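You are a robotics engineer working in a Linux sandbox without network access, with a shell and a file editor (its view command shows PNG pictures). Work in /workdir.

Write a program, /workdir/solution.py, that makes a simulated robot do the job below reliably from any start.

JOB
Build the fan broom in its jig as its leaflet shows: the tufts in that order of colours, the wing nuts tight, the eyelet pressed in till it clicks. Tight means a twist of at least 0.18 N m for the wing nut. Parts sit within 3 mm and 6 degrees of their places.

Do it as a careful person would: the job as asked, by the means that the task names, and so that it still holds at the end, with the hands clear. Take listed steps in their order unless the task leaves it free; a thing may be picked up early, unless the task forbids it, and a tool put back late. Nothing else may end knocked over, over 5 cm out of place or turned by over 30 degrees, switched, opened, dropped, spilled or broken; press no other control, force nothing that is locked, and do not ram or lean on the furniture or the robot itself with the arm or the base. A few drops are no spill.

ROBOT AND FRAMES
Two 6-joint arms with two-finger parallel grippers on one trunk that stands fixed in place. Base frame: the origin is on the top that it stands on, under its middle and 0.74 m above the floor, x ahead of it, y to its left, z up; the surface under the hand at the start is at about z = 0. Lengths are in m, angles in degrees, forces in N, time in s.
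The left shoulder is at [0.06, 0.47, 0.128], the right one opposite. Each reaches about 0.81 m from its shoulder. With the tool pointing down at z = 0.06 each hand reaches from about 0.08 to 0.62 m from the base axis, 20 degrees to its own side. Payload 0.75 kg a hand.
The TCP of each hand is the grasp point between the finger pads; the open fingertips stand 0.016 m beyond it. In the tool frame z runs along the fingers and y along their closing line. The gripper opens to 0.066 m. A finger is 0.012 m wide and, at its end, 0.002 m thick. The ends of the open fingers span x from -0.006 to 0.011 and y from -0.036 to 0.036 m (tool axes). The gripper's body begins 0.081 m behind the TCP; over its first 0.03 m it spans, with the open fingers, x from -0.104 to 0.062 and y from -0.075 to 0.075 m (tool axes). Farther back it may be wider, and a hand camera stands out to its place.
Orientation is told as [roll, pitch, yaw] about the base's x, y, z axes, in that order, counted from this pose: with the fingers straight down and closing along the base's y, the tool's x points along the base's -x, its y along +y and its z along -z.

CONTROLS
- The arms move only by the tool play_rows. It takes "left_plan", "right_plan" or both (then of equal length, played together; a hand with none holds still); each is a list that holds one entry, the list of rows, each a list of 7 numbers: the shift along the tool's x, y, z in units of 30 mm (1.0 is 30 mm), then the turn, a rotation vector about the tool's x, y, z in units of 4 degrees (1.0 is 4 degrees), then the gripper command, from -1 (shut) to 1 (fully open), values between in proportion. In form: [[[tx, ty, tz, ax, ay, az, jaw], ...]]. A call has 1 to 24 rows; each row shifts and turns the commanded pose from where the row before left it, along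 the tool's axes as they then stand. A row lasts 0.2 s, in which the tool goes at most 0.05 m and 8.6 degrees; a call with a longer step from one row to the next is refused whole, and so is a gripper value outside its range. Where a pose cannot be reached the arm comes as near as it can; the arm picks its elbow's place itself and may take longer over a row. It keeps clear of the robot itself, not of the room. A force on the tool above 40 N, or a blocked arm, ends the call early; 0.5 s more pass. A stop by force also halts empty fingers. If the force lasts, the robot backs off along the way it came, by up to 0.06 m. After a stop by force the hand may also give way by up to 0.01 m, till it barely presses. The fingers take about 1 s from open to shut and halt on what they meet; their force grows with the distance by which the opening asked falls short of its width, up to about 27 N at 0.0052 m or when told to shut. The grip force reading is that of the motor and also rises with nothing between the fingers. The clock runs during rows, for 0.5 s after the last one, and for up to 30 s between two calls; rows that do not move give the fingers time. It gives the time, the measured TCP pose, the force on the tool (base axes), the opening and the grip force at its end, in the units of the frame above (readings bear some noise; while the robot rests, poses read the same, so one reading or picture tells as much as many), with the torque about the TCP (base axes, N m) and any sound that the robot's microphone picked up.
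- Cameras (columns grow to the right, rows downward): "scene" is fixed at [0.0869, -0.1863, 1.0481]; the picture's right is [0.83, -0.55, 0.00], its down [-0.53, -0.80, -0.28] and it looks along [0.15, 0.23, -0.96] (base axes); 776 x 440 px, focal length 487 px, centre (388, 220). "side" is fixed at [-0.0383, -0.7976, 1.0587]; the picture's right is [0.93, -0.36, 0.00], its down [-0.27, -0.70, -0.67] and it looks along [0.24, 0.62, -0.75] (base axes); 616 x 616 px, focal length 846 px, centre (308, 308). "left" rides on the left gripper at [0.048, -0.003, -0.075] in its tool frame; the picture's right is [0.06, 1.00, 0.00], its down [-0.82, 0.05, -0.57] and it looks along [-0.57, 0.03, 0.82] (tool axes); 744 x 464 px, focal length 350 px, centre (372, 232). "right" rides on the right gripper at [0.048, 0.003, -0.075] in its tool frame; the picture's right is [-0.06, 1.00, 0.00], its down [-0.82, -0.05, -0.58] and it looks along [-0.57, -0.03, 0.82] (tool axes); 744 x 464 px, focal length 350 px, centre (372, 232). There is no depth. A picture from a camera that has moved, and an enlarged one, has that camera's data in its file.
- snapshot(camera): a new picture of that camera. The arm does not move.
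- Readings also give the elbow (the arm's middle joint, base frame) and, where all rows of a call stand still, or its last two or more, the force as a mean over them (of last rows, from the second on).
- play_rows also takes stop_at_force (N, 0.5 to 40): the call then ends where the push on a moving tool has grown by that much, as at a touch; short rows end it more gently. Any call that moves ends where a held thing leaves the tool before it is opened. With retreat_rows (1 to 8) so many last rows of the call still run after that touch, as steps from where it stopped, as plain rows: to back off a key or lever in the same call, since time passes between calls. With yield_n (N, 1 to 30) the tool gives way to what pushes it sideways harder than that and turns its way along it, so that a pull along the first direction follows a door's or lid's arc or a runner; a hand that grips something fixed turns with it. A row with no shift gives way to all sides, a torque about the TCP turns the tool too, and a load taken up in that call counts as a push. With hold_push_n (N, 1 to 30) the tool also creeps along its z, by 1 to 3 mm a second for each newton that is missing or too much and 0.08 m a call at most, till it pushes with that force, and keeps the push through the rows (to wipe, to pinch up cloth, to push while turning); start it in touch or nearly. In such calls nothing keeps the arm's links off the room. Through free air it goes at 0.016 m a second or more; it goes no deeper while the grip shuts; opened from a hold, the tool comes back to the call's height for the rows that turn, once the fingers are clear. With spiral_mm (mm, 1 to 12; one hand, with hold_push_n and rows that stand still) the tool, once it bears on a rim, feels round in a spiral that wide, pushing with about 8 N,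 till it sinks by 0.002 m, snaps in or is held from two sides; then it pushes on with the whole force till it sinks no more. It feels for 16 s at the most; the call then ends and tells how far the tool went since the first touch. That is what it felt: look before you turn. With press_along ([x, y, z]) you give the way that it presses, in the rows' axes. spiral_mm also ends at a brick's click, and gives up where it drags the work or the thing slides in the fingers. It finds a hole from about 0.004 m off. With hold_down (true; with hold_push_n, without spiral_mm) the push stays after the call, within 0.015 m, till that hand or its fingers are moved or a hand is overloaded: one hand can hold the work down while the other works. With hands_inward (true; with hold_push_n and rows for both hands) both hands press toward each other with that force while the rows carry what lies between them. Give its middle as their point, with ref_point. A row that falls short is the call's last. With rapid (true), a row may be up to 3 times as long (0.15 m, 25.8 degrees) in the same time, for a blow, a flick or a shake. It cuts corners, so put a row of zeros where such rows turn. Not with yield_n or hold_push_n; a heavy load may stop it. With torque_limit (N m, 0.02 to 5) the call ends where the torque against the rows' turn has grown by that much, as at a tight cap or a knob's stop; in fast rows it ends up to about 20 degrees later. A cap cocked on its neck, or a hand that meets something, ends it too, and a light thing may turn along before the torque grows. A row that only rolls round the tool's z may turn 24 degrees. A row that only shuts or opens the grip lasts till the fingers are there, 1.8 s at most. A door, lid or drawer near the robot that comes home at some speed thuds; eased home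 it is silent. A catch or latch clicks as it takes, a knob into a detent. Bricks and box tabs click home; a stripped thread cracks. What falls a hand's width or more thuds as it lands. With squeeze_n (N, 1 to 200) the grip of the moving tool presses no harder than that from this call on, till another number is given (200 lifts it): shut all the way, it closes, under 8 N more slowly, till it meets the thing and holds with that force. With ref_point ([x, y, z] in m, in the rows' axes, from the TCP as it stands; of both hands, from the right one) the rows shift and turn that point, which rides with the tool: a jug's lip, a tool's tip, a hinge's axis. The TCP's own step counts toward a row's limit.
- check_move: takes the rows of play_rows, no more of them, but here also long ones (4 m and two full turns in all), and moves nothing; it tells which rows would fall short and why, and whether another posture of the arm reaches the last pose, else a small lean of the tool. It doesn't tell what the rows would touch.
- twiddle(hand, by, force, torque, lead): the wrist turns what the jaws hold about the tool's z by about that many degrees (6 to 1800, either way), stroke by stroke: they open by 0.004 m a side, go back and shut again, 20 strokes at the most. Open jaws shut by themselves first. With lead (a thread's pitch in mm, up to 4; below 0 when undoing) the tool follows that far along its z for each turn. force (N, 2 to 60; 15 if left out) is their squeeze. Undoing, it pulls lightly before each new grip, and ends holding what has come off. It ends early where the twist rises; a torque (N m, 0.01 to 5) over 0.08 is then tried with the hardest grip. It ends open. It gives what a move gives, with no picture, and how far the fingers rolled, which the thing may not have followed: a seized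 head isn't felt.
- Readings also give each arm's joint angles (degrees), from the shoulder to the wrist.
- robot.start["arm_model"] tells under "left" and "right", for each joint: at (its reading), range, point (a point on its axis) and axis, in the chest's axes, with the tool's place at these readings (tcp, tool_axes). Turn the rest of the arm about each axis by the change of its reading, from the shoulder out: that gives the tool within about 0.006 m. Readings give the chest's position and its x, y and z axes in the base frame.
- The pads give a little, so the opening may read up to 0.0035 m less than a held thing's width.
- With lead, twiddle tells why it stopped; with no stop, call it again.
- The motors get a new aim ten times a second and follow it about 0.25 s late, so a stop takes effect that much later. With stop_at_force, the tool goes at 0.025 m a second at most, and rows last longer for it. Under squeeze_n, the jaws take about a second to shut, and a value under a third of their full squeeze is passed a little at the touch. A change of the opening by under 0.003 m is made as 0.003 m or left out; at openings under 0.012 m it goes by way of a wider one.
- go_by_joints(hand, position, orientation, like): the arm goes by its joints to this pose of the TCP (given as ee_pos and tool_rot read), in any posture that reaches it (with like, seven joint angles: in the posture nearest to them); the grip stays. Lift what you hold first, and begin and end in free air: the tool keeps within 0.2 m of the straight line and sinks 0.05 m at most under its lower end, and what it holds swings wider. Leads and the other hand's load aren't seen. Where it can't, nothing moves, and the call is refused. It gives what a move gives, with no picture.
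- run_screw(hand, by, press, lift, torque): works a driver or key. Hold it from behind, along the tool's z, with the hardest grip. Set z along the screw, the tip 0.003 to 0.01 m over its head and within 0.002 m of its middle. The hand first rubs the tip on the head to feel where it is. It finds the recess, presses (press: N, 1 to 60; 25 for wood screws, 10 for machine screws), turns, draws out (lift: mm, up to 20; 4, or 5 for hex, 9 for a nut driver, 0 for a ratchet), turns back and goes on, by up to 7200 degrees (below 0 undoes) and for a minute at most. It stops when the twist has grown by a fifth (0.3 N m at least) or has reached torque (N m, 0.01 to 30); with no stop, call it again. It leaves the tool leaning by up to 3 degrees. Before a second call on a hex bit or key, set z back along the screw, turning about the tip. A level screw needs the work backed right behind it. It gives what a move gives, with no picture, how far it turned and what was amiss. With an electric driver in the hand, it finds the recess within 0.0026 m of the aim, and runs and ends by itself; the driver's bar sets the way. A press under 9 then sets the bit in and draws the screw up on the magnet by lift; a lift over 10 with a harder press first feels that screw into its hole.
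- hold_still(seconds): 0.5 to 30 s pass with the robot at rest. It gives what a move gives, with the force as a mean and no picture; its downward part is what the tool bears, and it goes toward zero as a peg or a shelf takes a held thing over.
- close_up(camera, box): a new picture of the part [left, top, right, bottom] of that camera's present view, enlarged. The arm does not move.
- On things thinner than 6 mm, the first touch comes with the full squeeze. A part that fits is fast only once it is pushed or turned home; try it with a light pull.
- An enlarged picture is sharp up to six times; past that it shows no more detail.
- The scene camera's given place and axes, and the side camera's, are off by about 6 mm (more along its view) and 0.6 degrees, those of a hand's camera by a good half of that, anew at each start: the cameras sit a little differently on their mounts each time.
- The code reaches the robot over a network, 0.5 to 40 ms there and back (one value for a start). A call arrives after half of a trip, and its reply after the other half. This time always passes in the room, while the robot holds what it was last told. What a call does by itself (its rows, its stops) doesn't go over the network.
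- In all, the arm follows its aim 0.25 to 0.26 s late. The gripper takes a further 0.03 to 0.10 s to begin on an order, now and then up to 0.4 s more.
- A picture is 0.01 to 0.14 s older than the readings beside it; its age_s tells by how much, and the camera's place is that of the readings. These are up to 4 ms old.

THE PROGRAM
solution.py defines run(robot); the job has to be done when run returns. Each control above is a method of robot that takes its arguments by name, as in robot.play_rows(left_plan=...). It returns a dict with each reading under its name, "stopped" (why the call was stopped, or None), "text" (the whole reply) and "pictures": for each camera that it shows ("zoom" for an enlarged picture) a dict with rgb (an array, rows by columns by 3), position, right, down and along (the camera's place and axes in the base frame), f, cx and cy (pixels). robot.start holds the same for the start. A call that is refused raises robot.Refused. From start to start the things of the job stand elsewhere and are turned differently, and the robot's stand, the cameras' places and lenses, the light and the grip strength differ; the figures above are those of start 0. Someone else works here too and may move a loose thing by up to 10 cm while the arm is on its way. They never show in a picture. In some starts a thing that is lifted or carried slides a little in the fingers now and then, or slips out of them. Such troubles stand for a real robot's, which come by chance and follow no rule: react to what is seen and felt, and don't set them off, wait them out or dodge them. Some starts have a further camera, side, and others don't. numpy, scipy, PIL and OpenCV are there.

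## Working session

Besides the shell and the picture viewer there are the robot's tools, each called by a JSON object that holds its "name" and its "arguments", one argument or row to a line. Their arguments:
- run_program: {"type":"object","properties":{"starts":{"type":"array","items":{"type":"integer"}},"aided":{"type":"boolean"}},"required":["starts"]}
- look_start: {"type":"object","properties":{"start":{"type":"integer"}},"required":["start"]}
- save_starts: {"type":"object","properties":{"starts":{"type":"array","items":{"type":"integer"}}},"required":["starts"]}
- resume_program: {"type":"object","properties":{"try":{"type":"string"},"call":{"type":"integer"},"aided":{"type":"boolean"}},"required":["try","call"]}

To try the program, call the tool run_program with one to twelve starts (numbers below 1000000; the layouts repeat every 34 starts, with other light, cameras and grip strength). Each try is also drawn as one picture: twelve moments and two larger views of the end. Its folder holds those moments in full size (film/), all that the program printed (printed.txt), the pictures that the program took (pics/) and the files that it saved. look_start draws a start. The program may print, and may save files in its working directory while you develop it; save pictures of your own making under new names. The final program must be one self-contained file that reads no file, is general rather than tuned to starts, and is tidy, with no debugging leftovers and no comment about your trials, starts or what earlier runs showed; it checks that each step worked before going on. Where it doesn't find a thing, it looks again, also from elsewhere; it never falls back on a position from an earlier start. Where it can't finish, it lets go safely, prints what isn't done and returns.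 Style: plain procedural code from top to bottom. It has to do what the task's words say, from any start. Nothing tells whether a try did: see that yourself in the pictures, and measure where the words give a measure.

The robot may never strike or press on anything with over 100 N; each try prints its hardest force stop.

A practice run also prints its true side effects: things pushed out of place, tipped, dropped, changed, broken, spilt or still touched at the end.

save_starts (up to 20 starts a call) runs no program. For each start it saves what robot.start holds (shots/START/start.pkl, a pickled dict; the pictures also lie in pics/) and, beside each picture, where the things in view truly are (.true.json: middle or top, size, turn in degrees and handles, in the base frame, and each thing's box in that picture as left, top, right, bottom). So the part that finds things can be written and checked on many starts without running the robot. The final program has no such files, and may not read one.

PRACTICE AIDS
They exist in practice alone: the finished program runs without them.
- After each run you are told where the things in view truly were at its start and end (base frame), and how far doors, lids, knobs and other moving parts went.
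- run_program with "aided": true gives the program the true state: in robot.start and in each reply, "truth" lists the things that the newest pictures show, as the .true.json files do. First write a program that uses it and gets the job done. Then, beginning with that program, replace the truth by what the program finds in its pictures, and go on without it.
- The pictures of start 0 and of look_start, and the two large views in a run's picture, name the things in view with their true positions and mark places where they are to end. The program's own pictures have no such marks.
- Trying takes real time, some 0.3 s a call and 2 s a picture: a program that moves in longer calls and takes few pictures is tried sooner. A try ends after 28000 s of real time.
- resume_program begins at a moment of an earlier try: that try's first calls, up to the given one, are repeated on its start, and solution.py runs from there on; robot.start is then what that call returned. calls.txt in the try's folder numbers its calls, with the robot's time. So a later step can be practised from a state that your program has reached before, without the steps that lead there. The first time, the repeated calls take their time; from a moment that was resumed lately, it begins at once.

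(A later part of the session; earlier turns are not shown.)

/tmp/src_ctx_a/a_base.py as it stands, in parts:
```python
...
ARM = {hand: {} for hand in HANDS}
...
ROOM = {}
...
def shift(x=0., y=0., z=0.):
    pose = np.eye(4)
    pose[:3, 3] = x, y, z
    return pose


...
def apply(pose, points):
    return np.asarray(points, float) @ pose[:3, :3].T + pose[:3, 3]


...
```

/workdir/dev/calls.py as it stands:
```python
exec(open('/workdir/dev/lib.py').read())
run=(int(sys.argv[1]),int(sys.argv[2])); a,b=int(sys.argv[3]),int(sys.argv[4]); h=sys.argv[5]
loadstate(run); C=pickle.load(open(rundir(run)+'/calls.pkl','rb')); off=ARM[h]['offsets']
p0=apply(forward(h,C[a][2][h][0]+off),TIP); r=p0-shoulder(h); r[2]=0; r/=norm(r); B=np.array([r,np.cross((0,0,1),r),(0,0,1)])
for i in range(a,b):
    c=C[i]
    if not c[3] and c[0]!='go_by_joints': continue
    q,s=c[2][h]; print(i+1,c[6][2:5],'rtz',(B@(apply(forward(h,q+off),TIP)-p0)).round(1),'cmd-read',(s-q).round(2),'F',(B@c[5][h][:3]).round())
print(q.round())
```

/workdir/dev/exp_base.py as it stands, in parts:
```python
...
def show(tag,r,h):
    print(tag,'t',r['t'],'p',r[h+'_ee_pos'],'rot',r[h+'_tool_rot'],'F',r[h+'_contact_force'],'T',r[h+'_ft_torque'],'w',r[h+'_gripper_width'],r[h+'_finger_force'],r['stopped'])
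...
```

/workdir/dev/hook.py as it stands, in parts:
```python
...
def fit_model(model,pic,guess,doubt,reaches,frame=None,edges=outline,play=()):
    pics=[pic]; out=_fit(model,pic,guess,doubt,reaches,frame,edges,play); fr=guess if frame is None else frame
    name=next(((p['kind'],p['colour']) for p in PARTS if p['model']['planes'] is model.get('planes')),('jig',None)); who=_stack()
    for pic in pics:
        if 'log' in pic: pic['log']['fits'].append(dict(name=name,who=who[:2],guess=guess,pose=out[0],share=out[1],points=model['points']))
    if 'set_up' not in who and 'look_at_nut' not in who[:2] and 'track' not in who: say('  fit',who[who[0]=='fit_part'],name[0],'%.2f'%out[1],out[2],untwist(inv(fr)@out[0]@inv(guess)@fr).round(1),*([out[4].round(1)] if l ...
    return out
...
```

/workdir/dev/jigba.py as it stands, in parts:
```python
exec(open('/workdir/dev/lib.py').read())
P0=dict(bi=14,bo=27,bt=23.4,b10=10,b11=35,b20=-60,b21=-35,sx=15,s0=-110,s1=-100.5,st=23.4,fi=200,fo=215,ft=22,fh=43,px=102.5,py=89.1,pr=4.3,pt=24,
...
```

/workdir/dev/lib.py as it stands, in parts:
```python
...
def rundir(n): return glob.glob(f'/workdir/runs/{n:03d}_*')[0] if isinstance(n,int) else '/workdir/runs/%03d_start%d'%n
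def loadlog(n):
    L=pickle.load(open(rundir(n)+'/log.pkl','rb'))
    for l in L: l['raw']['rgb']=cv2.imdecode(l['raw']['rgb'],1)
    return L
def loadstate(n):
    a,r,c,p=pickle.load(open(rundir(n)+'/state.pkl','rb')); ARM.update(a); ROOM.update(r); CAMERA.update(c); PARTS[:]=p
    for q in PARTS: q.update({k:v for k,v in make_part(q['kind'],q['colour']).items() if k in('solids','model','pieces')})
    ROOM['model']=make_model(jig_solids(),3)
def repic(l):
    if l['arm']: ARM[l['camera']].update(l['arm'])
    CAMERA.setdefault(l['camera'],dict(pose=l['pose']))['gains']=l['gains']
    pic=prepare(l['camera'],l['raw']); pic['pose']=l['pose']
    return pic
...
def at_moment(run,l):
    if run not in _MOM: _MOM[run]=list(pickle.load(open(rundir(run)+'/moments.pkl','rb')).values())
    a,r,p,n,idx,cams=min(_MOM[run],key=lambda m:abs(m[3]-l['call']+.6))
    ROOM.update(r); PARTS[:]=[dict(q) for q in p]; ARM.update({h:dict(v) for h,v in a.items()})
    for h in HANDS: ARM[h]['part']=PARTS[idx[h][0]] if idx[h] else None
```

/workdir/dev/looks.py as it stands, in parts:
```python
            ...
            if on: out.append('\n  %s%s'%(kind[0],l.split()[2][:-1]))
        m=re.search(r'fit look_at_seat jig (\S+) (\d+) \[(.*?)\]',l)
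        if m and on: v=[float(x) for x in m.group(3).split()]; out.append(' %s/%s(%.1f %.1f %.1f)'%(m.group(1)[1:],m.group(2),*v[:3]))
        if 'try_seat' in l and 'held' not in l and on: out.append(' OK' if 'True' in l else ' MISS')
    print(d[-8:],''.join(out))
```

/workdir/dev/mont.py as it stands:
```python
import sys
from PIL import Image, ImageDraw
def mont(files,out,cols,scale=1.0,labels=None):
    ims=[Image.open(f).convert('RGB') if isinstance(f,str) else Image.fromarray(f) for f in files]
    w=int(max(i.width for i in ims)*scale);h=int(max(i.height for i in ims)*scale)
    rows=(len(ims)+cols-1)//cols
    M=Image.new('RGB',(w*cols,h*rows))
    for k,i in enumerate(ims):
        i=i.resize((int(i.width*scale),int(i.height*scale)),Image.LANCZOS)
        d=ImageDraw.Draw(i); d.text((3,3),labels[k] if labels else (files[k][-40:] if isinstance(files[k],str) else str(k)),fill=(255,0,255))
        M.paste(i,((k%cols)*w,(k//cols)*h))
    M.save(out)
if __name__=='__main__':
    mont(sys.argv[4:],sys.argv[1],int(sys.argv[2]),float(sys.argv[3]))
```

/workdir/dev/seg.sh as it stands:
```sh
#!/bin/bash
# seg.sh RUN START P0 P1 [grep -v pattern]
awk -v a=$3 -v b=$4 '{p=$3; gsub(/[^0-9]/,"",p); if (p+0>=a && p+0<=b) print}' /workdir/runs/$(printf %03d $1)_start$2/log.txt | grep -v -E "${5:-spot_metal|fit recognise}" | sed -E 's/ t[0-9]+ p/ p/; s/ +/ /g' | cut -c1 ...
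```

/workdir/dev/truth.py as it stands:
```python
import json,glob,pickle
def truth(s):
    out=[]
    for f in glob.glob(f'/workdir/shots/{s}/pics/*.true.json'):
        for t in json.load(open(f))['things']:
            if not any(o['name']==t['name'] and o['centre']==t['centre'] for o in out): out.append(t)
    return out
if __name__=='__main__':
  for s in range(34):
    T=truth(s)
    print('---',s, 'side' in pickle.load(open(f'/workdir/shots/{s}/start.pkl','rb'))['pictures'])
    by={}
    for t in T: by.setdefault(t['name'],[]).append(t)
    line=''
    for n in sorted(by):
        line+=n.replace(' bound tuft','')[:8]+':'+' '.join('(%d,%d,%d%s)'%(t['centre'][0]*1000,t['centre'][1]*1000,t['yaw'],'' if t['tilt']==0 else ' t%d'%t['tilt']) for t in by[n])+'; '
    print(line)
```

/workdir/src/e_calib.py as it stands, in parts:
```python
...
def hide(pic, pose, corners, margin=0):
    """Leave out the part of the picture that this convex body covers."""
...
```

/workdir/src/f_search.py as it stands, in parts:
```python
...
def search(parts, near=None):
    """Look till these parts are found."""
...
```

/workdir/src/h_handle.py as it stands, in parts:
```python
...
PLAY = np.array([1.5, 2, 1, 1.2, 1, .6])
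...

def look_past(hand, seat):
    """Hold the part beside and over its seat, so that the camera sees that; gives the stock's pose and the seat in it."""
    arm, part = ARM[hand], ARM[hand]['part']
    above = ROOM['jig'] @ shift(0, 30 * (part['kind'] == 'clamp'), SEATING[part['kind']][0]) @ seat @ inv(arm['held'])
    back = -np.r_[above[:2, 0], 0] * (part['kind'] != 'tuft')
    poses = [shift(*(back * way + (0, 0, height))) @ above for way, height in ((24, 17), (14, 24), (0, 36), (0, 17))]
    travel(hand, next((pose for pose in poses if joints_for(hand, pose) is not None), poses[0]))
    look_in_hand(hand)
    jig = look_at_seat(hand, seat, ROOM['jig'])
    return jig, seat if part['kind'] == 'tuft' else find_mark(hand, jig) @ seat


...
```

View /workdir/viz/show.png

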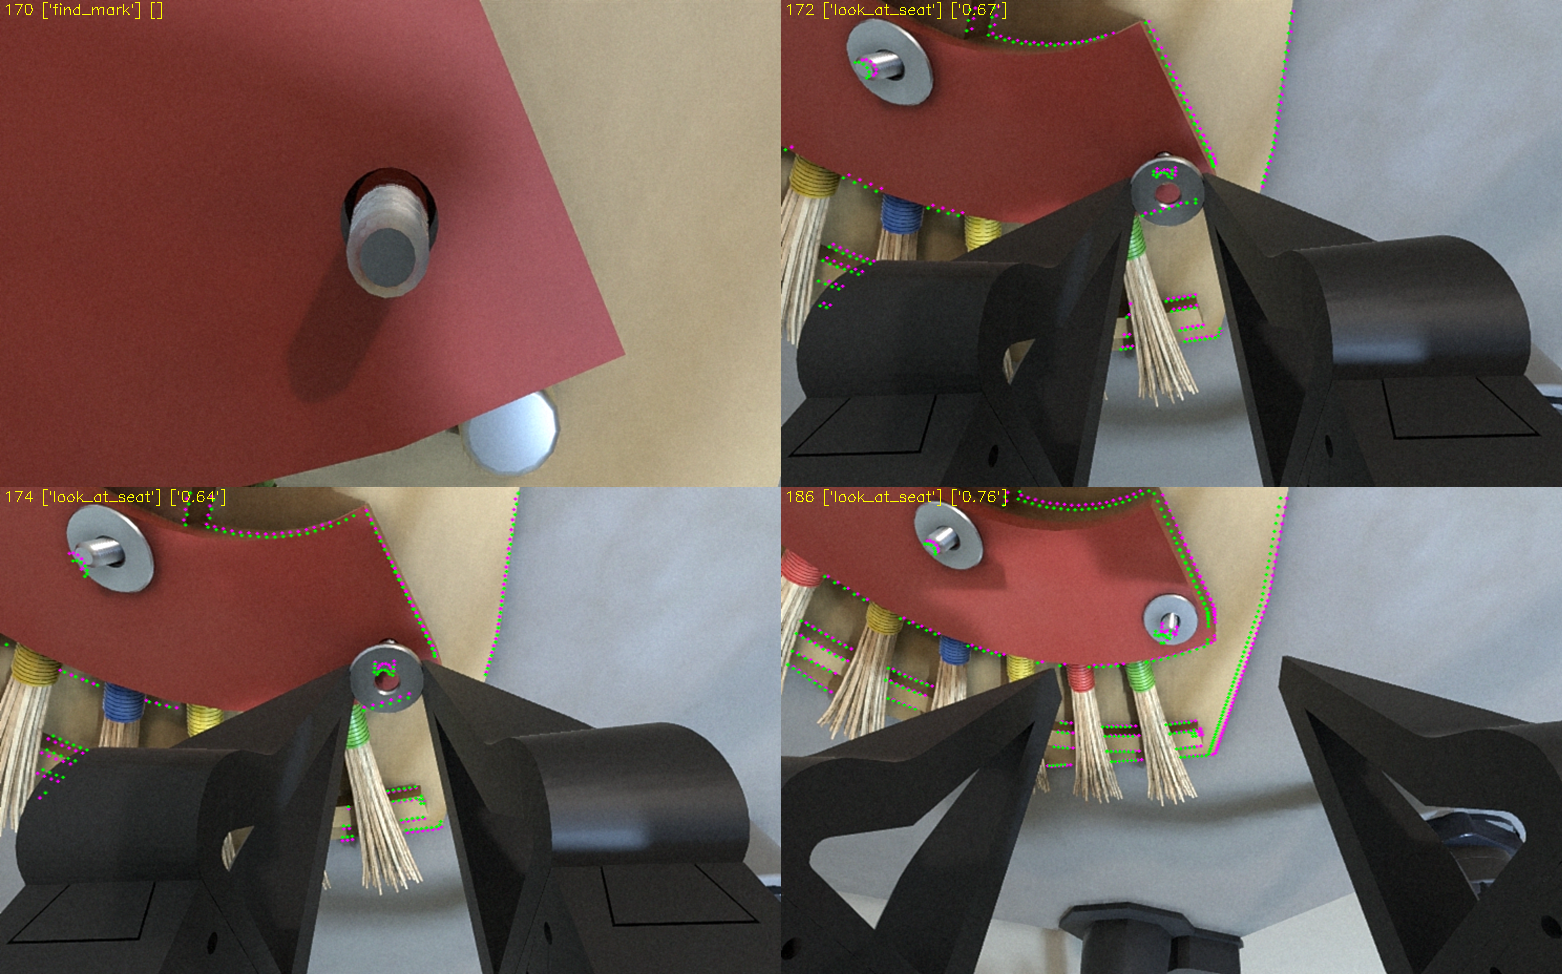

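```bash
cd /workdir; cat > dev/seatfit.py <<'EOF'
exec(open('/workdir/dev/lib.py').read())
def fit(pic,seat,guess,play,pl,mode):
    fr=guess@shift(*seat[:3,3])
    if mode=='old': return fit_model(ROOM['model'],pic,guess,np.r_[3,3,2,.5,.5,.5,play*PLAY/2],(14,8,4,3),fr,play=pl)
    d=np.r_[3,3,2,.5,.5,.5,PLAY/2]*(1 if play==1 else np.r_[[.25]*6,[.1]*6])
    fs=[fit_model(ROOM['model'],pic,guess,d,r,fr,play=pl) for r in ((4,3,3),(8,4,3),(14,8,4,3))[:3 if play==1 else 2]]
    return max(fs,key=lambda f:f[1]-.02*norm(apply(f[0],seat[:3,3])-apply(guess,seat[:3,3])))
for s in map(int,sys.argv[2:]):
    run=(int(sys.argv[1]),s); loadstate(run); L=loadlog(run); st={}
    for i,l in enumerate(L):
        if 'look_at_seat' not in l['stack'] or 'look_at_nut' in l['stack']: continue
        at_moment(run,l); pic=repic(l); hand=l['camera']; part=ARM[hand]['part']
        if part:
            seat=part['seat']; kind=part['kind']
            for piece in part['pieces']: hide(pic,pic['tool']@ARM[hand]['held'],piece,5)
        if kind=='tuft': continue
        if 'look_past' in l['stack']:
            for m,v in st.items(): print(v[2])
            st={m:[l['jig'],ROOM['play'],'%d %s%d %s'%(s,kind[0],i,m)] for m in('old','new')}
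        for m,v in st.items():
            p,sh,n,_,pl=fit(pic,seat,v[0],.1 if 'try_seat' in l['stack'][:3] and 'look_past' not in l['stack'] else 1,v[1],m)
            v[2]+=' .%d(%4.1f %4.1f %4.1f)'%(sh*100,*(apply(p,seat[:3,3])-apply(v[0],seat[:3,3]))); v[0],v[1]=p,np.clip(pl,-PLAY,PLAY)
    for m,v in st.items(): print(v[2])
EOF
export OMP_NUM_THREADS=1; python3 dev/seatfit.py 39 3 11 > /tmp/1.txt & python3 dev/seatfit.py 39 8 29 > /tmp/2.txt; wait; cat /tmp/1.txt /tmp/2.txt
```

```text
3 c120 old .80(-0.6 -1.0  1.0) .82( 0.4  0.2 -0.3) .84( 0.1  0.2  0.5) .80(-0.4 -0.2 -0.4) .56(-0.0  0.4 -0.0)
3 c120 new .80(-0.6 -1.0  1.0) .83( 0.4  0.2 -0.4) .84( 0.0  0.1  0.4) .80(-0.3 -0.1 -0.2) .56(-0.0  0.4 -0.0)
3 w134 old .83(-1.0  1.2  0.9) .69(-0.1 -0.2 -0.4) .68( 0.1 -0.0 -0.2) .66(-0.1 -0.3  0.4) .82( 0.7 -0.9 -0.3)
3 w134 new .84(-1.0  1.1  0.9) .69(-0.1 -0.1 -0.4) .68( 0.1 -0.1 -0.2) .65(-0.1 -0.2  0.4) .82( 0.7 -1.0 -0.3)
3 w148 old .83(-1.2 -0.8  0.4) .89( 0.1  0.0  0.2) .92(-0.2 -0.1 -0.2) .89( 0.1  0.0  0.3) .89( 0.4  0.0 -0.2)
3 w148 new .84(-1.2 -0.8  0.5) .88( 0.1  0.0  0.2) .91(-0.2 -0.1 -0.1) .89( 0.2  0.0  0.3) .89( 0.4  0.0 -0.2)
3 w162 old .92(-0.5 -1.2  0.5) .51(-1.1  2.1 -0.7) .62( 0.5  1.1  1.4) .63( 0.7  0.0  1.1) .76(-0.3 -1.9 -1.6)
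3 w162 new .92(-0.5 -1.2  0.5) .78( 0.0 -0.0  0.1) .71( 0.0 -0.2  0.0) .73( 0.3  0.2  0.3) .85(-0.4 -0.1 -0.1)
11 c127 old .89(-0.0 -1.4  0.3) .82(-0.0  0.6  0.1) .85( 0.0 -0.1 -0.1) .89(-0.2 -0.0  0.5) .61(-0.1  0.1 -0.5)
11 c127 new .89(-0.0 -1.4  0.3) .82(-0.1  0.5  0.1) .85( 0.0 -0.1 -0.1) .89(-0.2  0.0  0.5) .61(-0.1  0.2 -0.5)
11 w141 old .84(-0.0 -0.5  0.5) .76( 0.1 -0.4 -0.1) .75(-0.1 -0.0  0.1) .75(-0.1 -0.0 -0.1) .79( 0.1  0.0 -0.3)
11 w141 new .84(-0.0 -0.5  0.5) .76( 0.1 -0.3 -0.1) .75(-0.1 -0.1  0.1) .75(-0.1 -0.0 -0.1) .79( 0.1  0.0 -0.3)
11 w155 old .78( 0.3 -0.4  0.1) .70(-0.4 -0.1 -0.3) .68(-0.2 -0.2  0.5) .67( 0.2  0.2 -0.5) .80( 0.2 -0.1  0.0)
11 w155 new .78( 0.3 -0.4  0.1) .71(-0.4 -0.1 -0.2) .68(-0.3 -0.2  0.5) .67( 0.3  0.3 -0.4) .80( 0.2 -0.2  0.0)
11 w169 old .90( 0.1  0.1  0.4) .68( 0.8  0.8  1.3) .64(-0.7  1.8 -0.2) .61( 0.2  0.4 -0.0)
11 w169 new .90( 0.1  0.1  0.4) .66( 0.6  0.8  1.1) .51( 0.1  0.8 -1.4) .54( 0.5  0.3 -0.5)
11 w178 old .88( 0.4  0.1  0.1) .83(-0.2  0.5  0.3) .81( 0.2 -0.5 -0.5) .76(-0.2 -0.1  0.1) .76( 1.1  3.5 -1.2)
11 w178 new .88( 0.4  0.1  0.1) .83(-0.2  0.5  0.4) .80( 0.2 -0.5 -0.5) .75(-0.2 -0.1  0.0) .89(-0.1  0.1 -0.2)
8 c130 old .80( 1.1 -0.9  0.1) .79(-0.8 -0.3  0.6) .79(-0.2 -0.2 -0.2) .83(-0.0 -0.3 -0.2) .59( 0.1  1.0 -0.4)
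8 c130 new .80( 1.1 -0.9  0.1) .77(-0.8 -0.4  0.5) .77(-0.2 -0.1 -0.1) .83(-0.0 -0.3 -0.2) .60( 0.1  1.0 -0.4)
8 w144 old .70( 0.8 -2.2  0.6) .51(-0.1 -0.3  1.4) .53( 0.4  0.5 -1.3) .46(-0.3  0.1 -0.2) .73(-0.0  0.5 -0.2)
8 w144 new .71( 0.8 -2.3  0.7) .53(-0.1 -0.5  1.3) .52( 0.6  0.6 -1.1) .49(-0.1 -0.0 -0.1) .74(-0.3  0.6 -0.4)
8 w158 old .72( 1.9 -1.2  0.8) .65( 0.1  1.4  0.7) .63(-0.9 -1.4 -1.1) .61( 0.6 -0.4  0.2) .80(-0.2  0.8 -0.9)
8 w158 new .72( 1.9 -1.2  0.8) .60( 0.5  1.4  0.8) .61(-0.7 -1.6 -0.8) .60(-0.1 -0.1 -0.1) .79(-0.2  0.8 -0.8)
8 w172 old .90( 1.3 -0.5 -0.9) .74(-0.2 -0.2  0.6) .58( 0.2  2.7 -0.1) .50( 1.7  1.4 -0.6) .82(-1.4 -2.3  0.4)
8 w172 new .90( 1.3 -0.5 -0.9) .73(-0.2  0.0  0.5) .68( 0.2  0.1 -0.2) .54(-0.3  0.6  0.5) .87( 0.1  0.4 -0.6)
29 c154 old .92(-0.4 -0.1  0.2) .85(-0.2 -0.3 -0.1) .83( 0.1 -0.3 -0.2) .85(-0.2  0.1  0.4) .58(-0.0  0.3 -0.4)
29 c154 new .92(-0.4 -0.1  0.2) .85(-0.2 -0.3 -0.1) .82( 0.0 -0.2 -0.1) .84(-0.2  0.0  0.2) .58(-0.0  0.3 -0.3)
29 w168 old .91( 0.6 -1.2  0.1) .84( 0.2 -0.6 -0.1) .84( 0.1  0.1 -0.2) .80(-0.1 -0.5 -0.4) .80(-0.4  0.5  0.7)
29 w168 new .91( 0.6 -1.2  0.1) .86( 0.1 -0.5  0.0) .87(-0.1  0.3  0.0) .83(-0.4 -0.4 -0.1) .81( 0.1  0.2  0.2)
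29 w182 old .95( 0.5 -1.3 -0.5) .84( 0.0  0.3  0.0) .81( 0.2 -0.0 -0.0) .83( 1.0  1.3  2.3) .86(-0.7 -0.5 -2.2)
29 w182 new .95( 0.5 -1.3 -0.5) .82(-0.1  0.2  0.1) .82( 0.1 -0.0  0.0) .82( 1.1  1.4  2.2) .86(-0.6 -0.5 -2.3)
29 w196 old .80( 1.1  0.7 -0.2) .85( 0.1  0.4  0.4) .85(-0.0  0.0 -0.1) .87(-0.1 -0.0  0.5) .86(-0.1 -0.5 -0.7)
29 w196 new .81( 1.1  0.7 -0.2) .85( 0.1  0.5  0.3) .84( 0.0  0.0 -0.0) .88(-0.1  0.0  0.4) .85(-0.1 -0.5 -0.5)
29 n210 old .93( 0.2 -0.1  0.0) .83(-0.4  0.1  0.3) .81(-0.1 -0.1  0.1) .84( 0.4  0.1 -0.1) .85( 0.6 -0.5 -0.5)
29 n210 new .93( 0.2 -0.1  0.1) .83(-0.4  0.1  0.3) .81(-0.1 -0.1  0.2) .83( 0.4  0.1 -0.1) .85( 0.6 -0.5 -0.5)
```

```bash
cd /workdir; python3 - <<'EOF'
import re,glob,numpy as np
np.set_printoptions(precision=2,suppress=True,linewidth=200)
for d in sorted(glob.glob('/workdir/runs/039_*')):
    R=[]; k=9; kind=None
    for l in open(d+'/log.txt'):
        if "held ['look_past']" in l: k=0
        m=re.search(r'fit look_at_seat jig (\S+) (\d+) \[(.*?)\]',l)
        if m:
            v=[float(x) for x in m.group(3).split()]
            if k in(1,2,3) and float(m.group(1))>.75: R.append([k,*v[:3]])
            k+=1
    R=np.array(R); print(d[-7:],*[(k,int((R[:,0]==k).sum()),'rms',np.sqrt((R[R[:,0]==k,1:]**2).mean(0)),'max %.1f'%np.hypot(*R[R[:,0]==k,1:3].T).max()) for k in(1,2,3)])
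EOF
cd dev; COLS=2 S=1.05 python3 show.py 39 8 144 147 158 161
```

```text
start11 (1, 10, 'rms', array([0.28, 0.37, 0.23]), 'max 0.9') (2, 9, 'rms', array([0.19, 0.37, 0.2 ]), 'max 0.7') (3, 10, 'rms', array([0.17, 0.16, 0.43]), 'max 0.5')
start14 (1, 10, 'rms', array([0.19, 0.25, 0.25]), 'max 0.5') (2, 10, 'rms', array([0.22, 0.2 , 0.16]), 'max 0.5') (3, 9, 'rms', array([0.15, 0.19, 0.15]), 'max 0.4')
start17 (1, 8, 'rms', array([0.3 , 0.2 , 0.53]), 'max 0.5') (2, 8, 'rms', array([0.24, 0.23, 0.44]), 'max 0.5') (3, 7, 'rms', array([0.13, 0.18, 0.62]), 'max 0.4')
_start2 (1, 7, 'rms', array([0.22, 0.22, 0.2 ]), 'max 0.4') (2, 7, 'rms', array([0.19, 0.19, 0.46]), 'max 0.4') (3, 6, 'rms', array([0.42, 0.22, 0.42]), 'max 0.9')
start29 (1, 13, 'rms', array([0.18, 0.32, 0.27]), 'max 0.8') (2, 13, 'rms', array([0.18, 0.13, 0.24]), 'max 0.4') (3, 12, 'rms', array([0.31, 0.47, 0.72]), 'max 1.7')
_start3 (1, 9, 'rms', array([0.2 , 0.12, 0.23]), 'max 0.4') (2, 9, 'rms', array([0.17, 0.18, 0.22]), 'max 0.4') (3, 8, 'rms', array([0.2 , 0.24, 0.21]), 'max 0.5')
_start5 (1, 6, 'rms', array([0.27, 0.32, 0.27]), 'max 0.9') (2, 5, 'rms', array([0.21, 0.32, 0.16]), 'max 0.8') (3, 5, 'rms', array([0.19, 0.15, 0.21]), 'max 0.4')
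_start8 (1, 9, 'rms', array([0.35, 0.17, 0.35]), 'max 0.9') (2, 9, 'rms', array([0.17, 0.19, 0.22]), 'max 0.4') (3, 9, 'rms', array([0.16, 0.22, 0.18]), 'max 0.5')
```

View /workdir/viz/show.png

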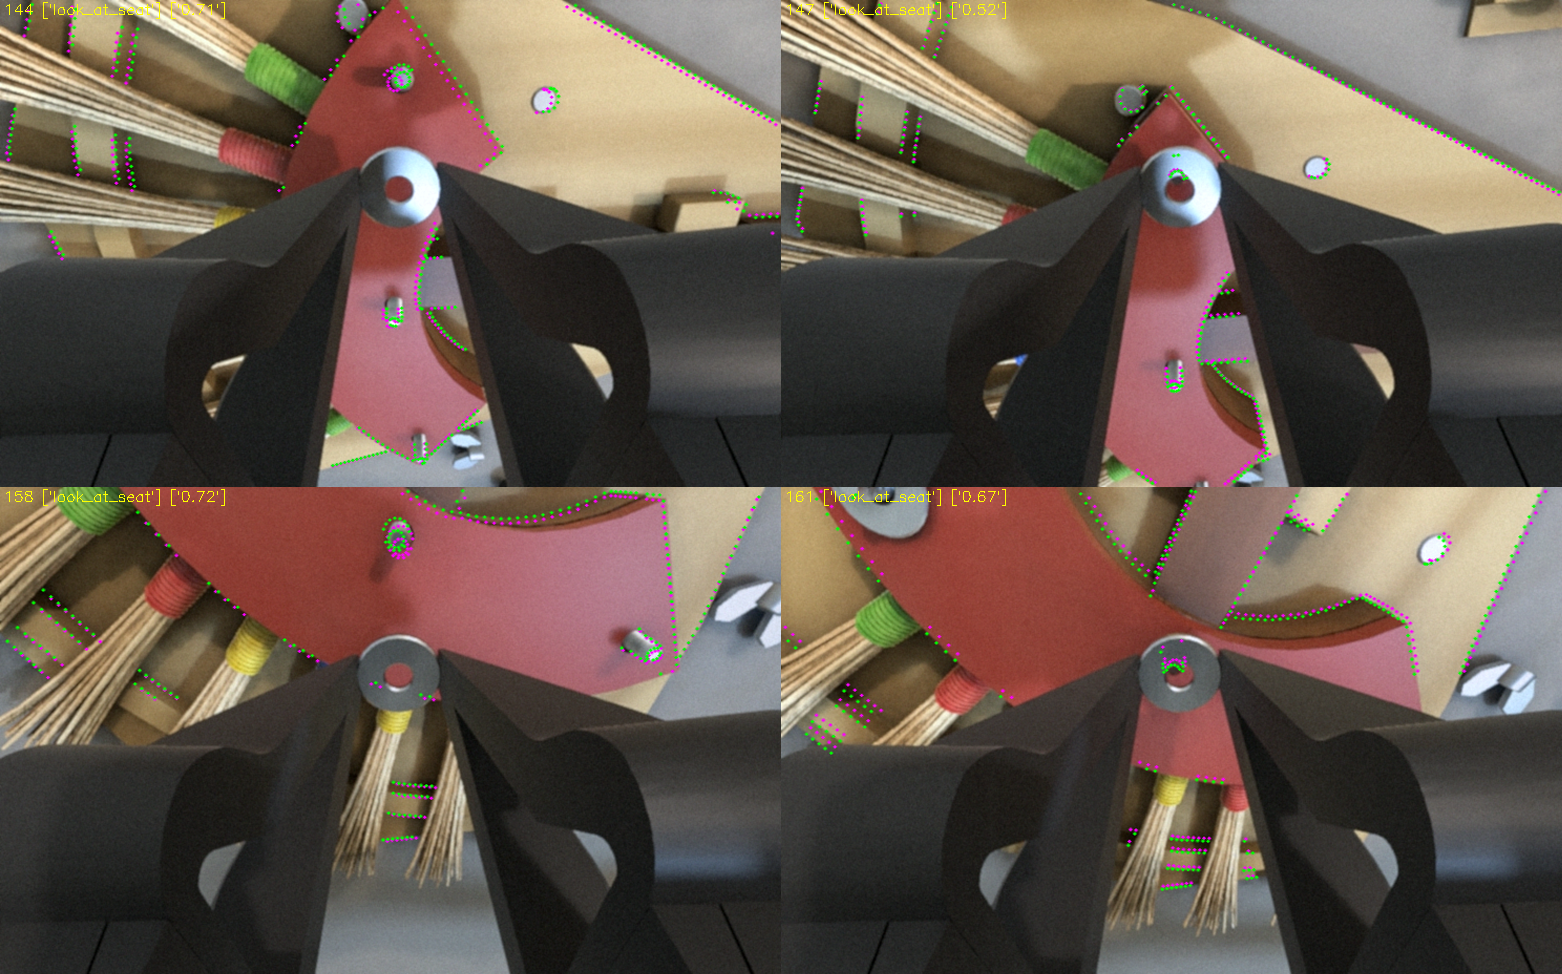

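```bash
cd /workdir; X="spot_metal|fit recognise|fit look_at_seat|sink|bring TR|pick TR"; dev/seg.sh 39 8 182 226 "$X" | head -40; echo; dev/seg.sh 39 14 177 260 "$X" | head -30; echo;  dev/seg.sh 39 29 224 300 "$X" | head -70
```

```text
[577 p182] fit check_seat washer 0.65 132 [ 0.7 -0.1 0.8 -0. -0.2 -0.1]
[577 p182] check_seat True [ 0.6 -0.4 0.8 -0.1 -0.1 -0.1] [([254, -62, 44], -64.0, 0, [0.043, 0.046])]
[577 p182] plan ===== nut ([202, -224, 7], -87, 90) right rest [ 530. -510.] w36/50 lean 34,45 cost 16 cpu 6.5
[579 p183] find_again ([202, -225, 7], 93, 90)
[587 p184] fit pick nut 0.92 220 [ 0.2 -0.2 -0.3 -0.3 0.3 -0.1]
[597 p184] plan ===== nut ([202, -225, 7], 93, 90) right rest [ 530. -510.] w36/50 lean 34,45 cost 16 cpu 6.4
[599 p185] find_again TROUBLE the nut was not where it had been seen
[605 p190] scan right missing ['nut'] cpu 5.3
[611 p195] scan right missing ['nut'] cpu 6.9
[615 p198] scan right missing ['nut'] cpu 2.1
[618 p200] scan scene missing []
[618 p200] search True [('nut', ([216, -205, 7], -104, 90))] cpu 16.1
[618 p200] plan ===== nut ([216, -205, 7], -104, 90) right rest [ 530. -510.] w36/50 lean 34,45 cost 16 cpu 6.1
[621 p201] find_again TROUBLE the nut was not where it had been seen
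[627 p206] scan right missing ['nut'] cpu 9.8
[633 p211] scan right missing ['nut'] cpu 3.7
[646 p223] scan scene missing [] cpu 38.6
[646 p223] search True [('nut', ([455, 86, 10], 59, 0))] cpu 52.6
[646 p223] plan TROUBLE no hold on the nut is within reach
[646 p223] plan TROUBLE no hold on the nut is within reach
[646 p223] plan TROUBLE no hold on the nut is within reach
[646 p223] plan TROUBLE no hold on the nut is within reach
[646 p223] CAP TROUBLE capped
[646 p223] real 824 s, in calls 552 s

[540 p177] fit check_seat washer 0.72 147 [ 0.3 0.9 0.8 -0. -0.2 -0.1]
[540 p177] check_seat True [-0.2 0.9 0.8 0.1 -0.2 -0.1] [([253, -14, 44], -141.0, 0, [0.043, 0.046])]
[540 p177] plan ===== nut ([338, -228, 7], 136, 90) right rest [ 461. -471.] w12/30 lean 0,0 cost 108 cpu 2.0
[542 p178] find_again ([337, -228, 7], -44, 90)
[546 p179] fit pick nut 0.93 180 [-0.1 0.2 -0. -0.1 -0. 0. ]
[555 p180] held ['pick'] [-0. 0. 0.] 0.27/30 [('err', [-7, -3, -1], 'tilt 90/91')]
[555 p180] pick True width 10.5 cpu 4.0
[557 p181] held ['put_down'] [ 0. 0. -0.] 0.32/30 [('err', [-7, -4, -1], 'tilt 90/91')]
[563 p182] find_again TROUBLE the nut was not where it had been seen
[563 p182] put_down TROUBLE the nut was not where it had been seen
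[569 p187] scan right missing ['nut'] cpu 4.3
[573 p190] scan right missing ['nut'] cpu 3.6
[578 p194] scan right missing ['nut'] cpu 3.1
[598 p213] scan scene missing [] cpu 46.6
[598 p213] search True [('nut', ([586, -343, 7], -62, 90))] cpu 58.0
[598 p213] plan ===== nut ([586, -343, 7], -62, 90) right rest [ 110. -186.] w36/50 lean 40,39 cost 17 cpu 4.8
[600 p214] find_again TROUBLE the nut was not where it had been seen
[604 p217] scan right missing ['nut'] cpu 3.2
[610 p222] scan right missing ['nut'] cpu 6.5
[615 p226] scan right missing ['nut'] cpu 3.1
[618 p228] scan right missing ['nut']
[637 p246] scan scene missing [] cpu 48.2
[637 p246] search True [('nut', ([186, 98, 22], 140, 0))] cpu 62.4
[637 p246] plan TROUBLE no hold on the nut is within reach
[637 p246] plan TROUBLE no hold on the nut is within reach
[637 p246] plan TROUBLE no hold on the nut is within reach
[637 p246] plan TROUBLE no hold on the nut is within reach
[637 p246] plan TROUBLE no hold on the nut is within reach
[637 p246] CAP TROUBLE capped
[637 p246] real 857 s, in calls 564 s

[781 p224] look_at_nut foot 45.5 yaw 97 [([469, 86, 55], 98.0, 0, [0.045, 0.065])] cpu 3.0
[781 p224] tighten True cpu 6.0
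[781 p224] plan ===== nut ([75, -62, 7], -87, 90) right rest [ 59. -172.] w36/50 lean 14,14 cost 107 cpu 3.3
[785 p225] find_again ([72, -66, 7], -88, 90)
[794 p226] fit pick nut 0.00 0 [ 0. 0. 0. 0. 0. -0.]
[799 p230] scan right missing ['nut'] cpu 2.9
[808 p238] scan right missing ['nut'] cpu 7.9
[815 p243] scan left missing ['nut'] cpu 4.1
[820 p247] scan scene missing [] cpu 3.2
[820 p247] search True [('nut', ([45, -104, 7], -78, 90))] cpu 18.5
[820 p247] plan ===== nut ([45, -104, 7], -78, 90) right rest [210. -7.] w36/42 lean 39,40 cost 22 cpu 3.6
[823 p248] find_again ([43, -101, 7], 103, 90)
[823 p248] pick False width 66.1
[823 p248] plan ===== nut ([43, -101, 7], 103, 90) right rest [210. -7.] w36/42 lean 55,29 cost 23 cpu 2.4
[826 p249] find_again TROUBLE the nut was not where it had been seen
[839 p260] scan right missing [] cpu 10.3
[839 p260] search True [('nut', ([43, -102, 7], -80, 90))] cpu 10.7
[839 p260] plan ===== nut ([43, -102, 7], -80, 90) right rest [ 44. -175.] w36/50 lean 19,19 cost 109 cpu 2.7
[841 p261] find_again ([43, -101, 7], 97, 90)
[849 p262] fit pick nut 0.31 80 [-2. -0.2 -3.1 -1.1 1.7 1.1]
[861 p273] scan right missing [] cpu 10.1
[861 p273] search True [('nut', ([41, -102, 7], -79, 90))] cpu 10.5
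[861 p273] plan ===== nut ([41, -102, 7], -79, 90) right rest [ 44. -175.] w36/50 lean 19,19 cost 110 cpu 3.0
[863 p274] find_again ([42, -101, 7], 98, 90)
[868 p275] fit pick nut 0.32 81 [-0.5 0.1 -3. -1.5 1.5 0.4]
[878 p284] scan right missing [] cpu 8.2
[878 p284] search True [('nut', ([42, -101, 7], -80, 90))] cpu 8.6
[878 p284] plan ===== nut ([42, -101, 7], -80, 90) right rest [ 53. -158.] w12/30 lean 10,10 cost 110 cpu 2.8
[881 p285] find_again ([44, -101, 7], 101, 90)
[886 p286] fit pick nut 0.58 94 [-0.1 0. 0.8 -0.9 -0.4 0. ]
[895 p287] held ['pick'] [0. 0. 0.] 0.19/30 [('err', [2, 9, 3], 'tilt 90/91')]
[895 p287] pick True width 8.4 cpu 2.7
[897 p288] held ['put_down'] [-0. -0. -0.] 0.25/30 [('err', [-3, 11, 4], 'tilt 89/91')]
[903 p289] find_again ([51, -170, 7], 160, 90)
[903 p289] plan ===== nut ([51, -170, 7], 160, 90) right rest [210. -7.] w36/50 lean 34,45 cost 16 cpu 3.8
[906 p290] find_again ([49, -168, 7], 161, 90)
[909 p291] fit pick nut 0.55 132 [ 0.4 -0.5 0.7 -0. 0. -0.8]
[918 p292] held ['pick'] [-0.4 -0.8 1.1] 0.72/30 [('err', [-5, 7, 2], 'tilt 88/92')]
[918 p292] pick True width 33.8 cpu 4.0
[919 p292] STOP stopped in row 14 (right hand): the held thing left the tool; the commanded pose is now the measured one ['play', 'glide', 'travel']
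[919 p292] heard: thud, thud
[920 p292] heard: thud
[920 p292] travel TROUBLE the right arm was stopped: stopped in row 14 (right hand): the held thing left the tool; the commanded pose is now the measured one
[920 p292] put_down TROUBLE the right arm was stopped: stopped in row 14 (right hand): the held thing left the tool; the commanded pose is now the measured one
[921 p292] CAP TROUBLE capped
[921 p292] real 1325 s, in calls 994 s
```

```bash
cd /workdir/dev; python3 show.py 39 8 183 184 200; cp ../viz/show.png /tmp/a.png; python3 show.py 39 14 178 179 213; cp ../viz/show.png /tmp/b.png;  python3 show.py 39 29 225 248 261 286 290 291; python3 -c "
import cv2,numpy as np
a,b,c=[cv2.imread(f) for f in('/tmp/a.png','/tmp/b.png','/workdir/viz/show.png')]
cv2.imwrite('/workdir/viz/show.png',np.vstack([a,b,c]))"; python3 calls.py 39 8 580 598 right
```

```text
581 ['settle', 'go', 'pick'] rtz [0. 0. 0.] cmd-read [ 0.18 -0.08  0.15 -0.13 -0.06  0.64] F [3. 2. 2.]
582 ['settle', 'go', 'pick'] rtz [-0.3 -0.4  0.1] cmd-read [ 0.4  -0.04  0.17 -0.22  0.29  0.3 ] F [ 2. -0.  2.]
583 ['settle', 'go', 'pick'] rtz [-0.6 -0.8 -0. ] cmd-read [ 0.48  0.15  0.05 -0.22  0.21  0.39] F [ 1. -0.  2.]
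584 ['settle', 'go', 'pick'] rtz [-0.8 -1.  -1. ] cmd-read [ 0.47  0.1   0.12 -0.08  0.12  0.48] F [ 2. -0.  3.]
585 ['settle', 'go', 'pick'] rtz [-0.5 -0.7  1. ] cmd-read [ 0.49 -1.01  0.2   0.08  0.06  0.38] F [ 6.  2. -3.]
586 ['settle', 'go', 'pick'] rtz [-2.  -0.8 -0.2] cmd-read [ 0.5   0.22  0.02 -0.14  0.17  0.3 ] F [1. 2. 4.]
588 ['pick', 'bring', 'fit_in'] rtz [-3.1 -0.3 -1.6] cmd-read [ 0.28 -0.05 -0.06 -0.15  0.14  0.45] F [-0.  0.  2.]
589 ['slide', 'pick', 'bring'] rtz [  5.6  -8.9 -13.9] cmd-read [ 0.18  0.03 -0.3   0.16  0.13  0.16] F [-2. -0.  2.]
590 ['settle', 'pick', 'bring'] rtz [  6.2 -10.7 -16.6] cmd-read [ 0.32 -0.08  0.19 -0.34 -0.03  0.79] F [-0.  1.  3.]
591 ['settle', 'pick', 'bring'] rtz [  6.3 -10.8 -16.7] cmd-read [ 0.58 -0.1   0.18 -0.27  0.42  0.66] F [ 1. -0.  3.]
592 ['settle', 'pick', 'bring'] rtz [  5.2 -11.1 -17.7] cmd-read [ 0.34 -0.19  0.19 -0.    0.12  0.09] F [-0. -1.  2.]
593 ['settle', 'pick', 'bring'] rtz [  6.4 -10.2 -15. ] cmd-read [ 0.37 -1.08  0.05  0.19 -0.07  0.1 ] F [ 5.  2. -4.]
594 ['pick', 'bring', 'fit_in'] rtz [  6.1  -9.4 -15.1] cmd-read [ 0.23 -1.01 -0.05  0.19  0.07 -0.18] F [ 4.  1. -4.]
595 ['back_off', 'pick', 'bring'] rtz [  6.5  -9.  -14.9] cmd-read [ 0.2  -1.02  0.03  0.16  0.05 -0.21] F [ 3.  1. -3.]
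596 ['back_off', 'pick', 'bring'] rtz [-5.  13.5 26.3] cmd-read [ 0.47 -0.73 -0.64 -0.31  0.28  0.62] F [ 1. -2. -6.]
597 ['back_off', 'pick', 'bring'] rtz [-5.1 13.7 26.5] cmd-read [ 0.42 -0.73 -0.58 -0.4   0.16  0.59] F [-0. -1. -6.]
598 ['travel', 'pick', 'bring'] rtz [-6.9 12.3 21.7] cmd-read [ 0.41 -0.15  0.55 -0.66 -0.51  0.66] F [1. 0. 4.]
[ 95.  -6. 142. -50.  56. -55.]
```

View /workdir/viz/show.png

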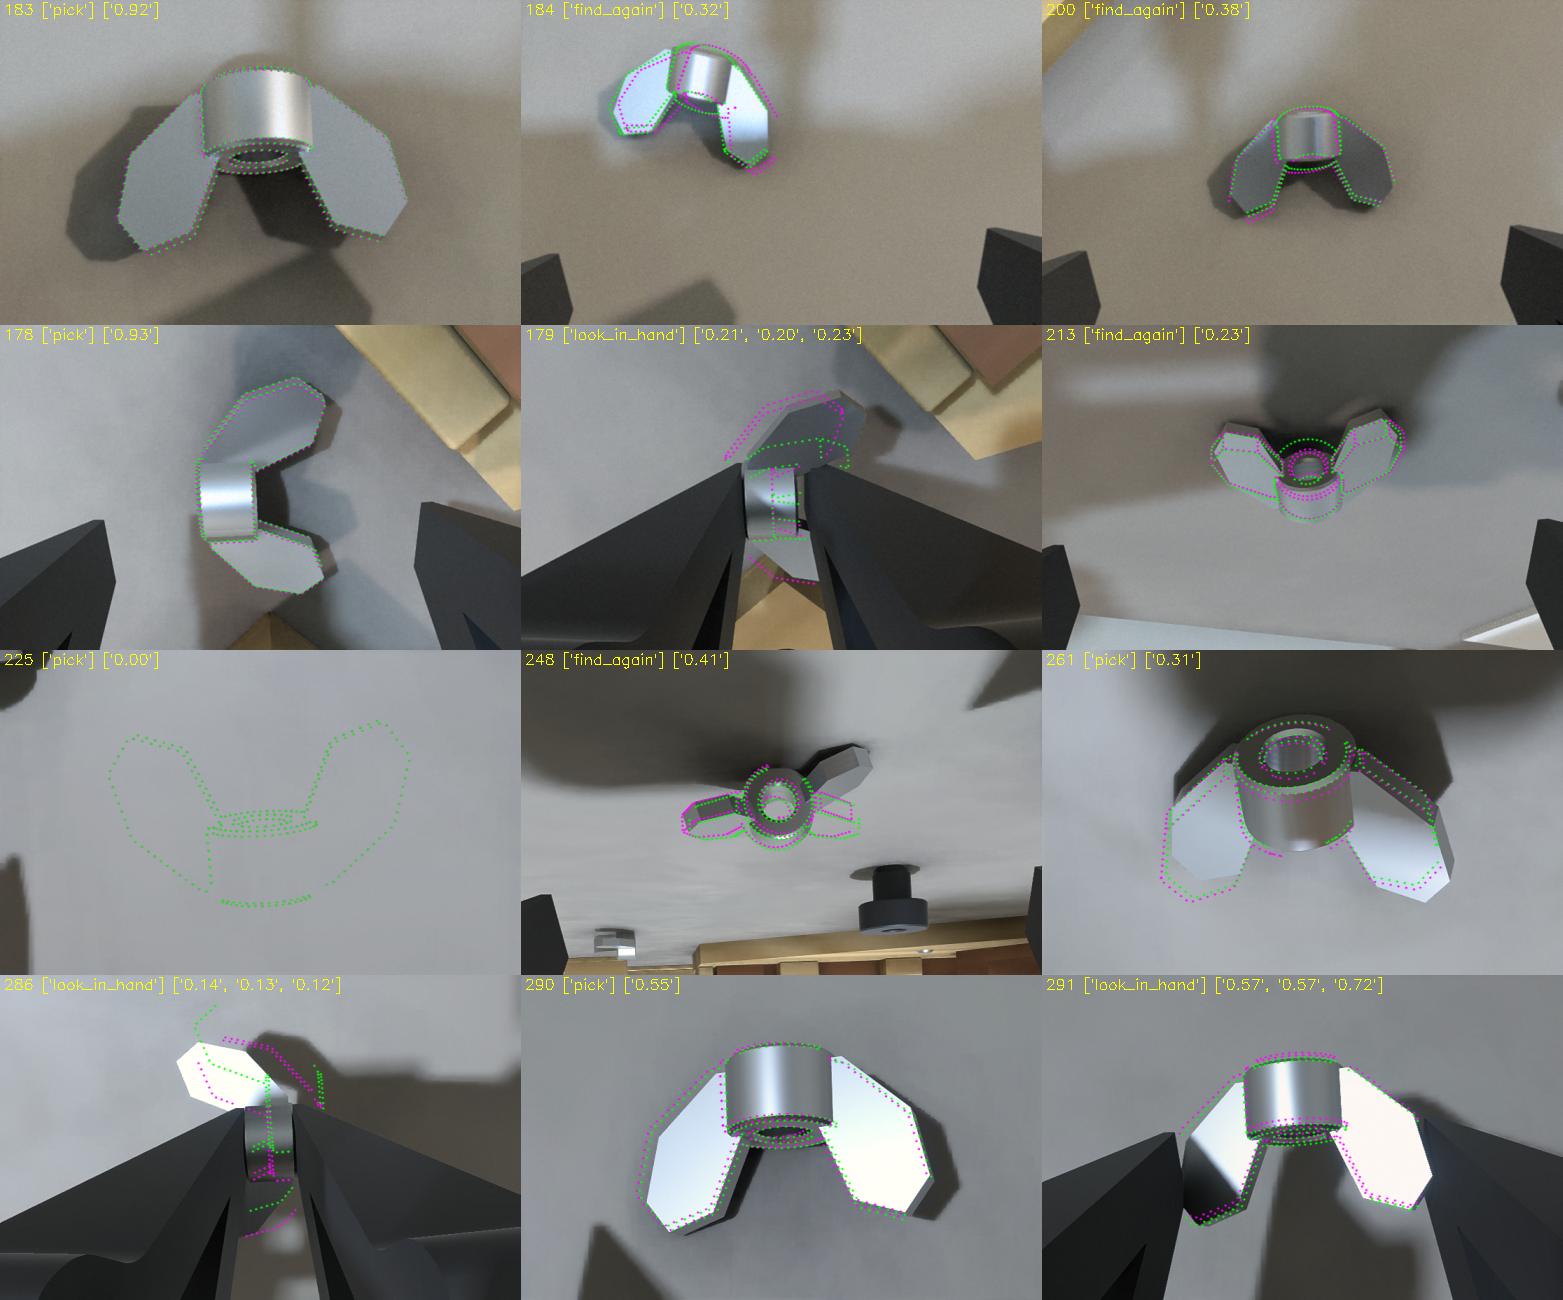

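```bash
cd /workdir; dev/py <<'EOF'
for run,word in (((39,29),'green'),((39,14),'nut'),((39,8),'nut'),((39,29),'nut')):
  L=pickle.load(open(rundir(run)+'/log.pkl','rb')); seen=[]; print(run)
  for i,l in enumerate(L):
    for t in l['truth'] or []:
        if word in t['name']:
            c=np.array(t['centre'])*1000; key=np.r_[c,t['tilt']/2]
            if all(norm(key-s)>3 for s in seen):
                seen.append(key)
                if (word=='nut' and c[2]<12) or (word=='green' and i>135): print('  ',i,l['camera'],l['stack'][2:5],c.round(),t['yaw'],t['tilt'],t['size'],t['foot_top_z'])
EOF
cd dev; python3 calls.py 39 29 916 921 right
```

```text
(39, 29)
   137 left ['close_look', 'look_in_hand', 'look_in_hand'] [494. 158.  51.] -127.0 1 [0.167, 0.036, 0.014] [0.043, 0.058]
   139 left ['close_look', 'look_in_hand', 'look_in_hand'] [494. 158.  45.] -127.0 1 [0.167, 0.036, 0.014] [0.038, 0.053]
   141 left ['close_look', 'look_in_hand', 'look_in_hand'] [494. 157.  36.] -127.0 1 [0.167, 0.036, 0.014] [0.029, 0.044]
   143 left ['check_seat', 'insert', 'bring'] [235. 217.  21.] -60.0 10 [0.167, 0.036, 0.014] [0.0, 0.042]
   143 left ['check_seat', 'insert', 'bring'] [490. 153.  27.] -126.0 0 [0.167, 0.036, 0.014] [0.02, 0.034]
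(39, 14)
   0 left ['set_up', 'run', 'run'] [ 341. -227.    7.] 136.0 90 [0.036, 0.014, 0.02] [0.0, 0.014]
   0 left ['set_up', 'run', 'run'] [150.  29.   7.] -130.0 90 [0.036, 0.014, 0.02] [0.0, 0.014]
   0 left ['set_up', 'run', 'run'] [ 293. -466.    7.] 92.0 90 [0.036, 0.014, 0.02] [0.0, 0.014]
   184 right ['scan', 'search', 'bring'] [ 589. -341.    6.] 121.0 115 [0.036, 0.014, 0.02] [-0.005, 0.017]
(39, 8)
   0 left ['set_up', 'run', 'run'] [  61. -111.    7.] 177.0 90 [0.036, 0.014, 0.02] [0.0, 0.014]
   0 left ['set_up', 'run', 'run'] [189. -95.   7.] -177.0 90 [0.036, 0.014, 0.02] [0.0, 0.014]
   0 left ['set_up', 'run', 'run'] [ 194. -227.    7.] -87.0 90 [0.036, 0.014, 0.02] [0.0, 0.014]
   184 right ['close_look', 'find_again', 'pick'] [ 209. -209.    6.] -105.0 115 [0.036, 0.014, 0.02] [-0.005, 0.017]
(39, 29)
   0 left ['set_up', 'run', 'run'] [211. 207.   7.] -143.0 90 [0.036, 0.014, 0.02] [0.0, 0.014]
   0 left ['set_up', 'run', 'run'] [ 285. -148.    7.] -4.0 90 [0.036, 0.014, 0.02] [0.0, 0.014]
   0 left ['set_up', 'run', 'run'] [ 76. -65.   7.] -86.0 90 [0.036, 0.014, 0.02] [0.0, 0.014]
   39 left ['close_look', 'find_again', 'put_down'] [210.  12.  10.] 62.0 0 [0.036, 0.014, 0.02] [0.0, 0.02]
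   224 right ['close_look', 'find_again', 'pick'] [ 67. -79.   7.] -78.0 90 [0.036, 0.014, 0.02] [-0.002, 0.016]
   225 right ['close_look', 'pick', 'bring'] [  47. -108.    7.] -78.0 90 [0.036, 0.014, 0.02] [-0.005, 0.018]
   288 right ['close_look', 'find_again', 'put_down'] [  55. -176.    7.] -19.0 90 [0.036, 0.014, 0.02] [-0.005, 0.018]
917 ['slide', 'pick', 'bring'] rtz [0. 0. 0.] cmd-read [ 0.07 -1.16 -0.34  0.26 -0.03 -0.3 ] F [ 1. -2. -5.]
919 ['travel', 'put_down', 'bring'] rtz [-34.1  74.4 188. ] cmd-read [-43.43  35.85   6.99  60.86 -53.2   -5.54] F [-2. -1. -1.]
920 ['glide', 'travel', 'put_down'] rtz [-34.3  74.2 189.2] cmd-read [-43.44  36.05   7.03  60.91 -53.22  -5.57] F [4. 0. 1.]
921 ['recover', 'keep_trying', 'build'] rtz [-34.3  74.2 189.3] cmd-read [-0.01 -0.8  -0.49  0.05 -0.04 -0.03] F [5. 0. 2.]
[ 104.  -15.  104.    6.   89. -105.]
```

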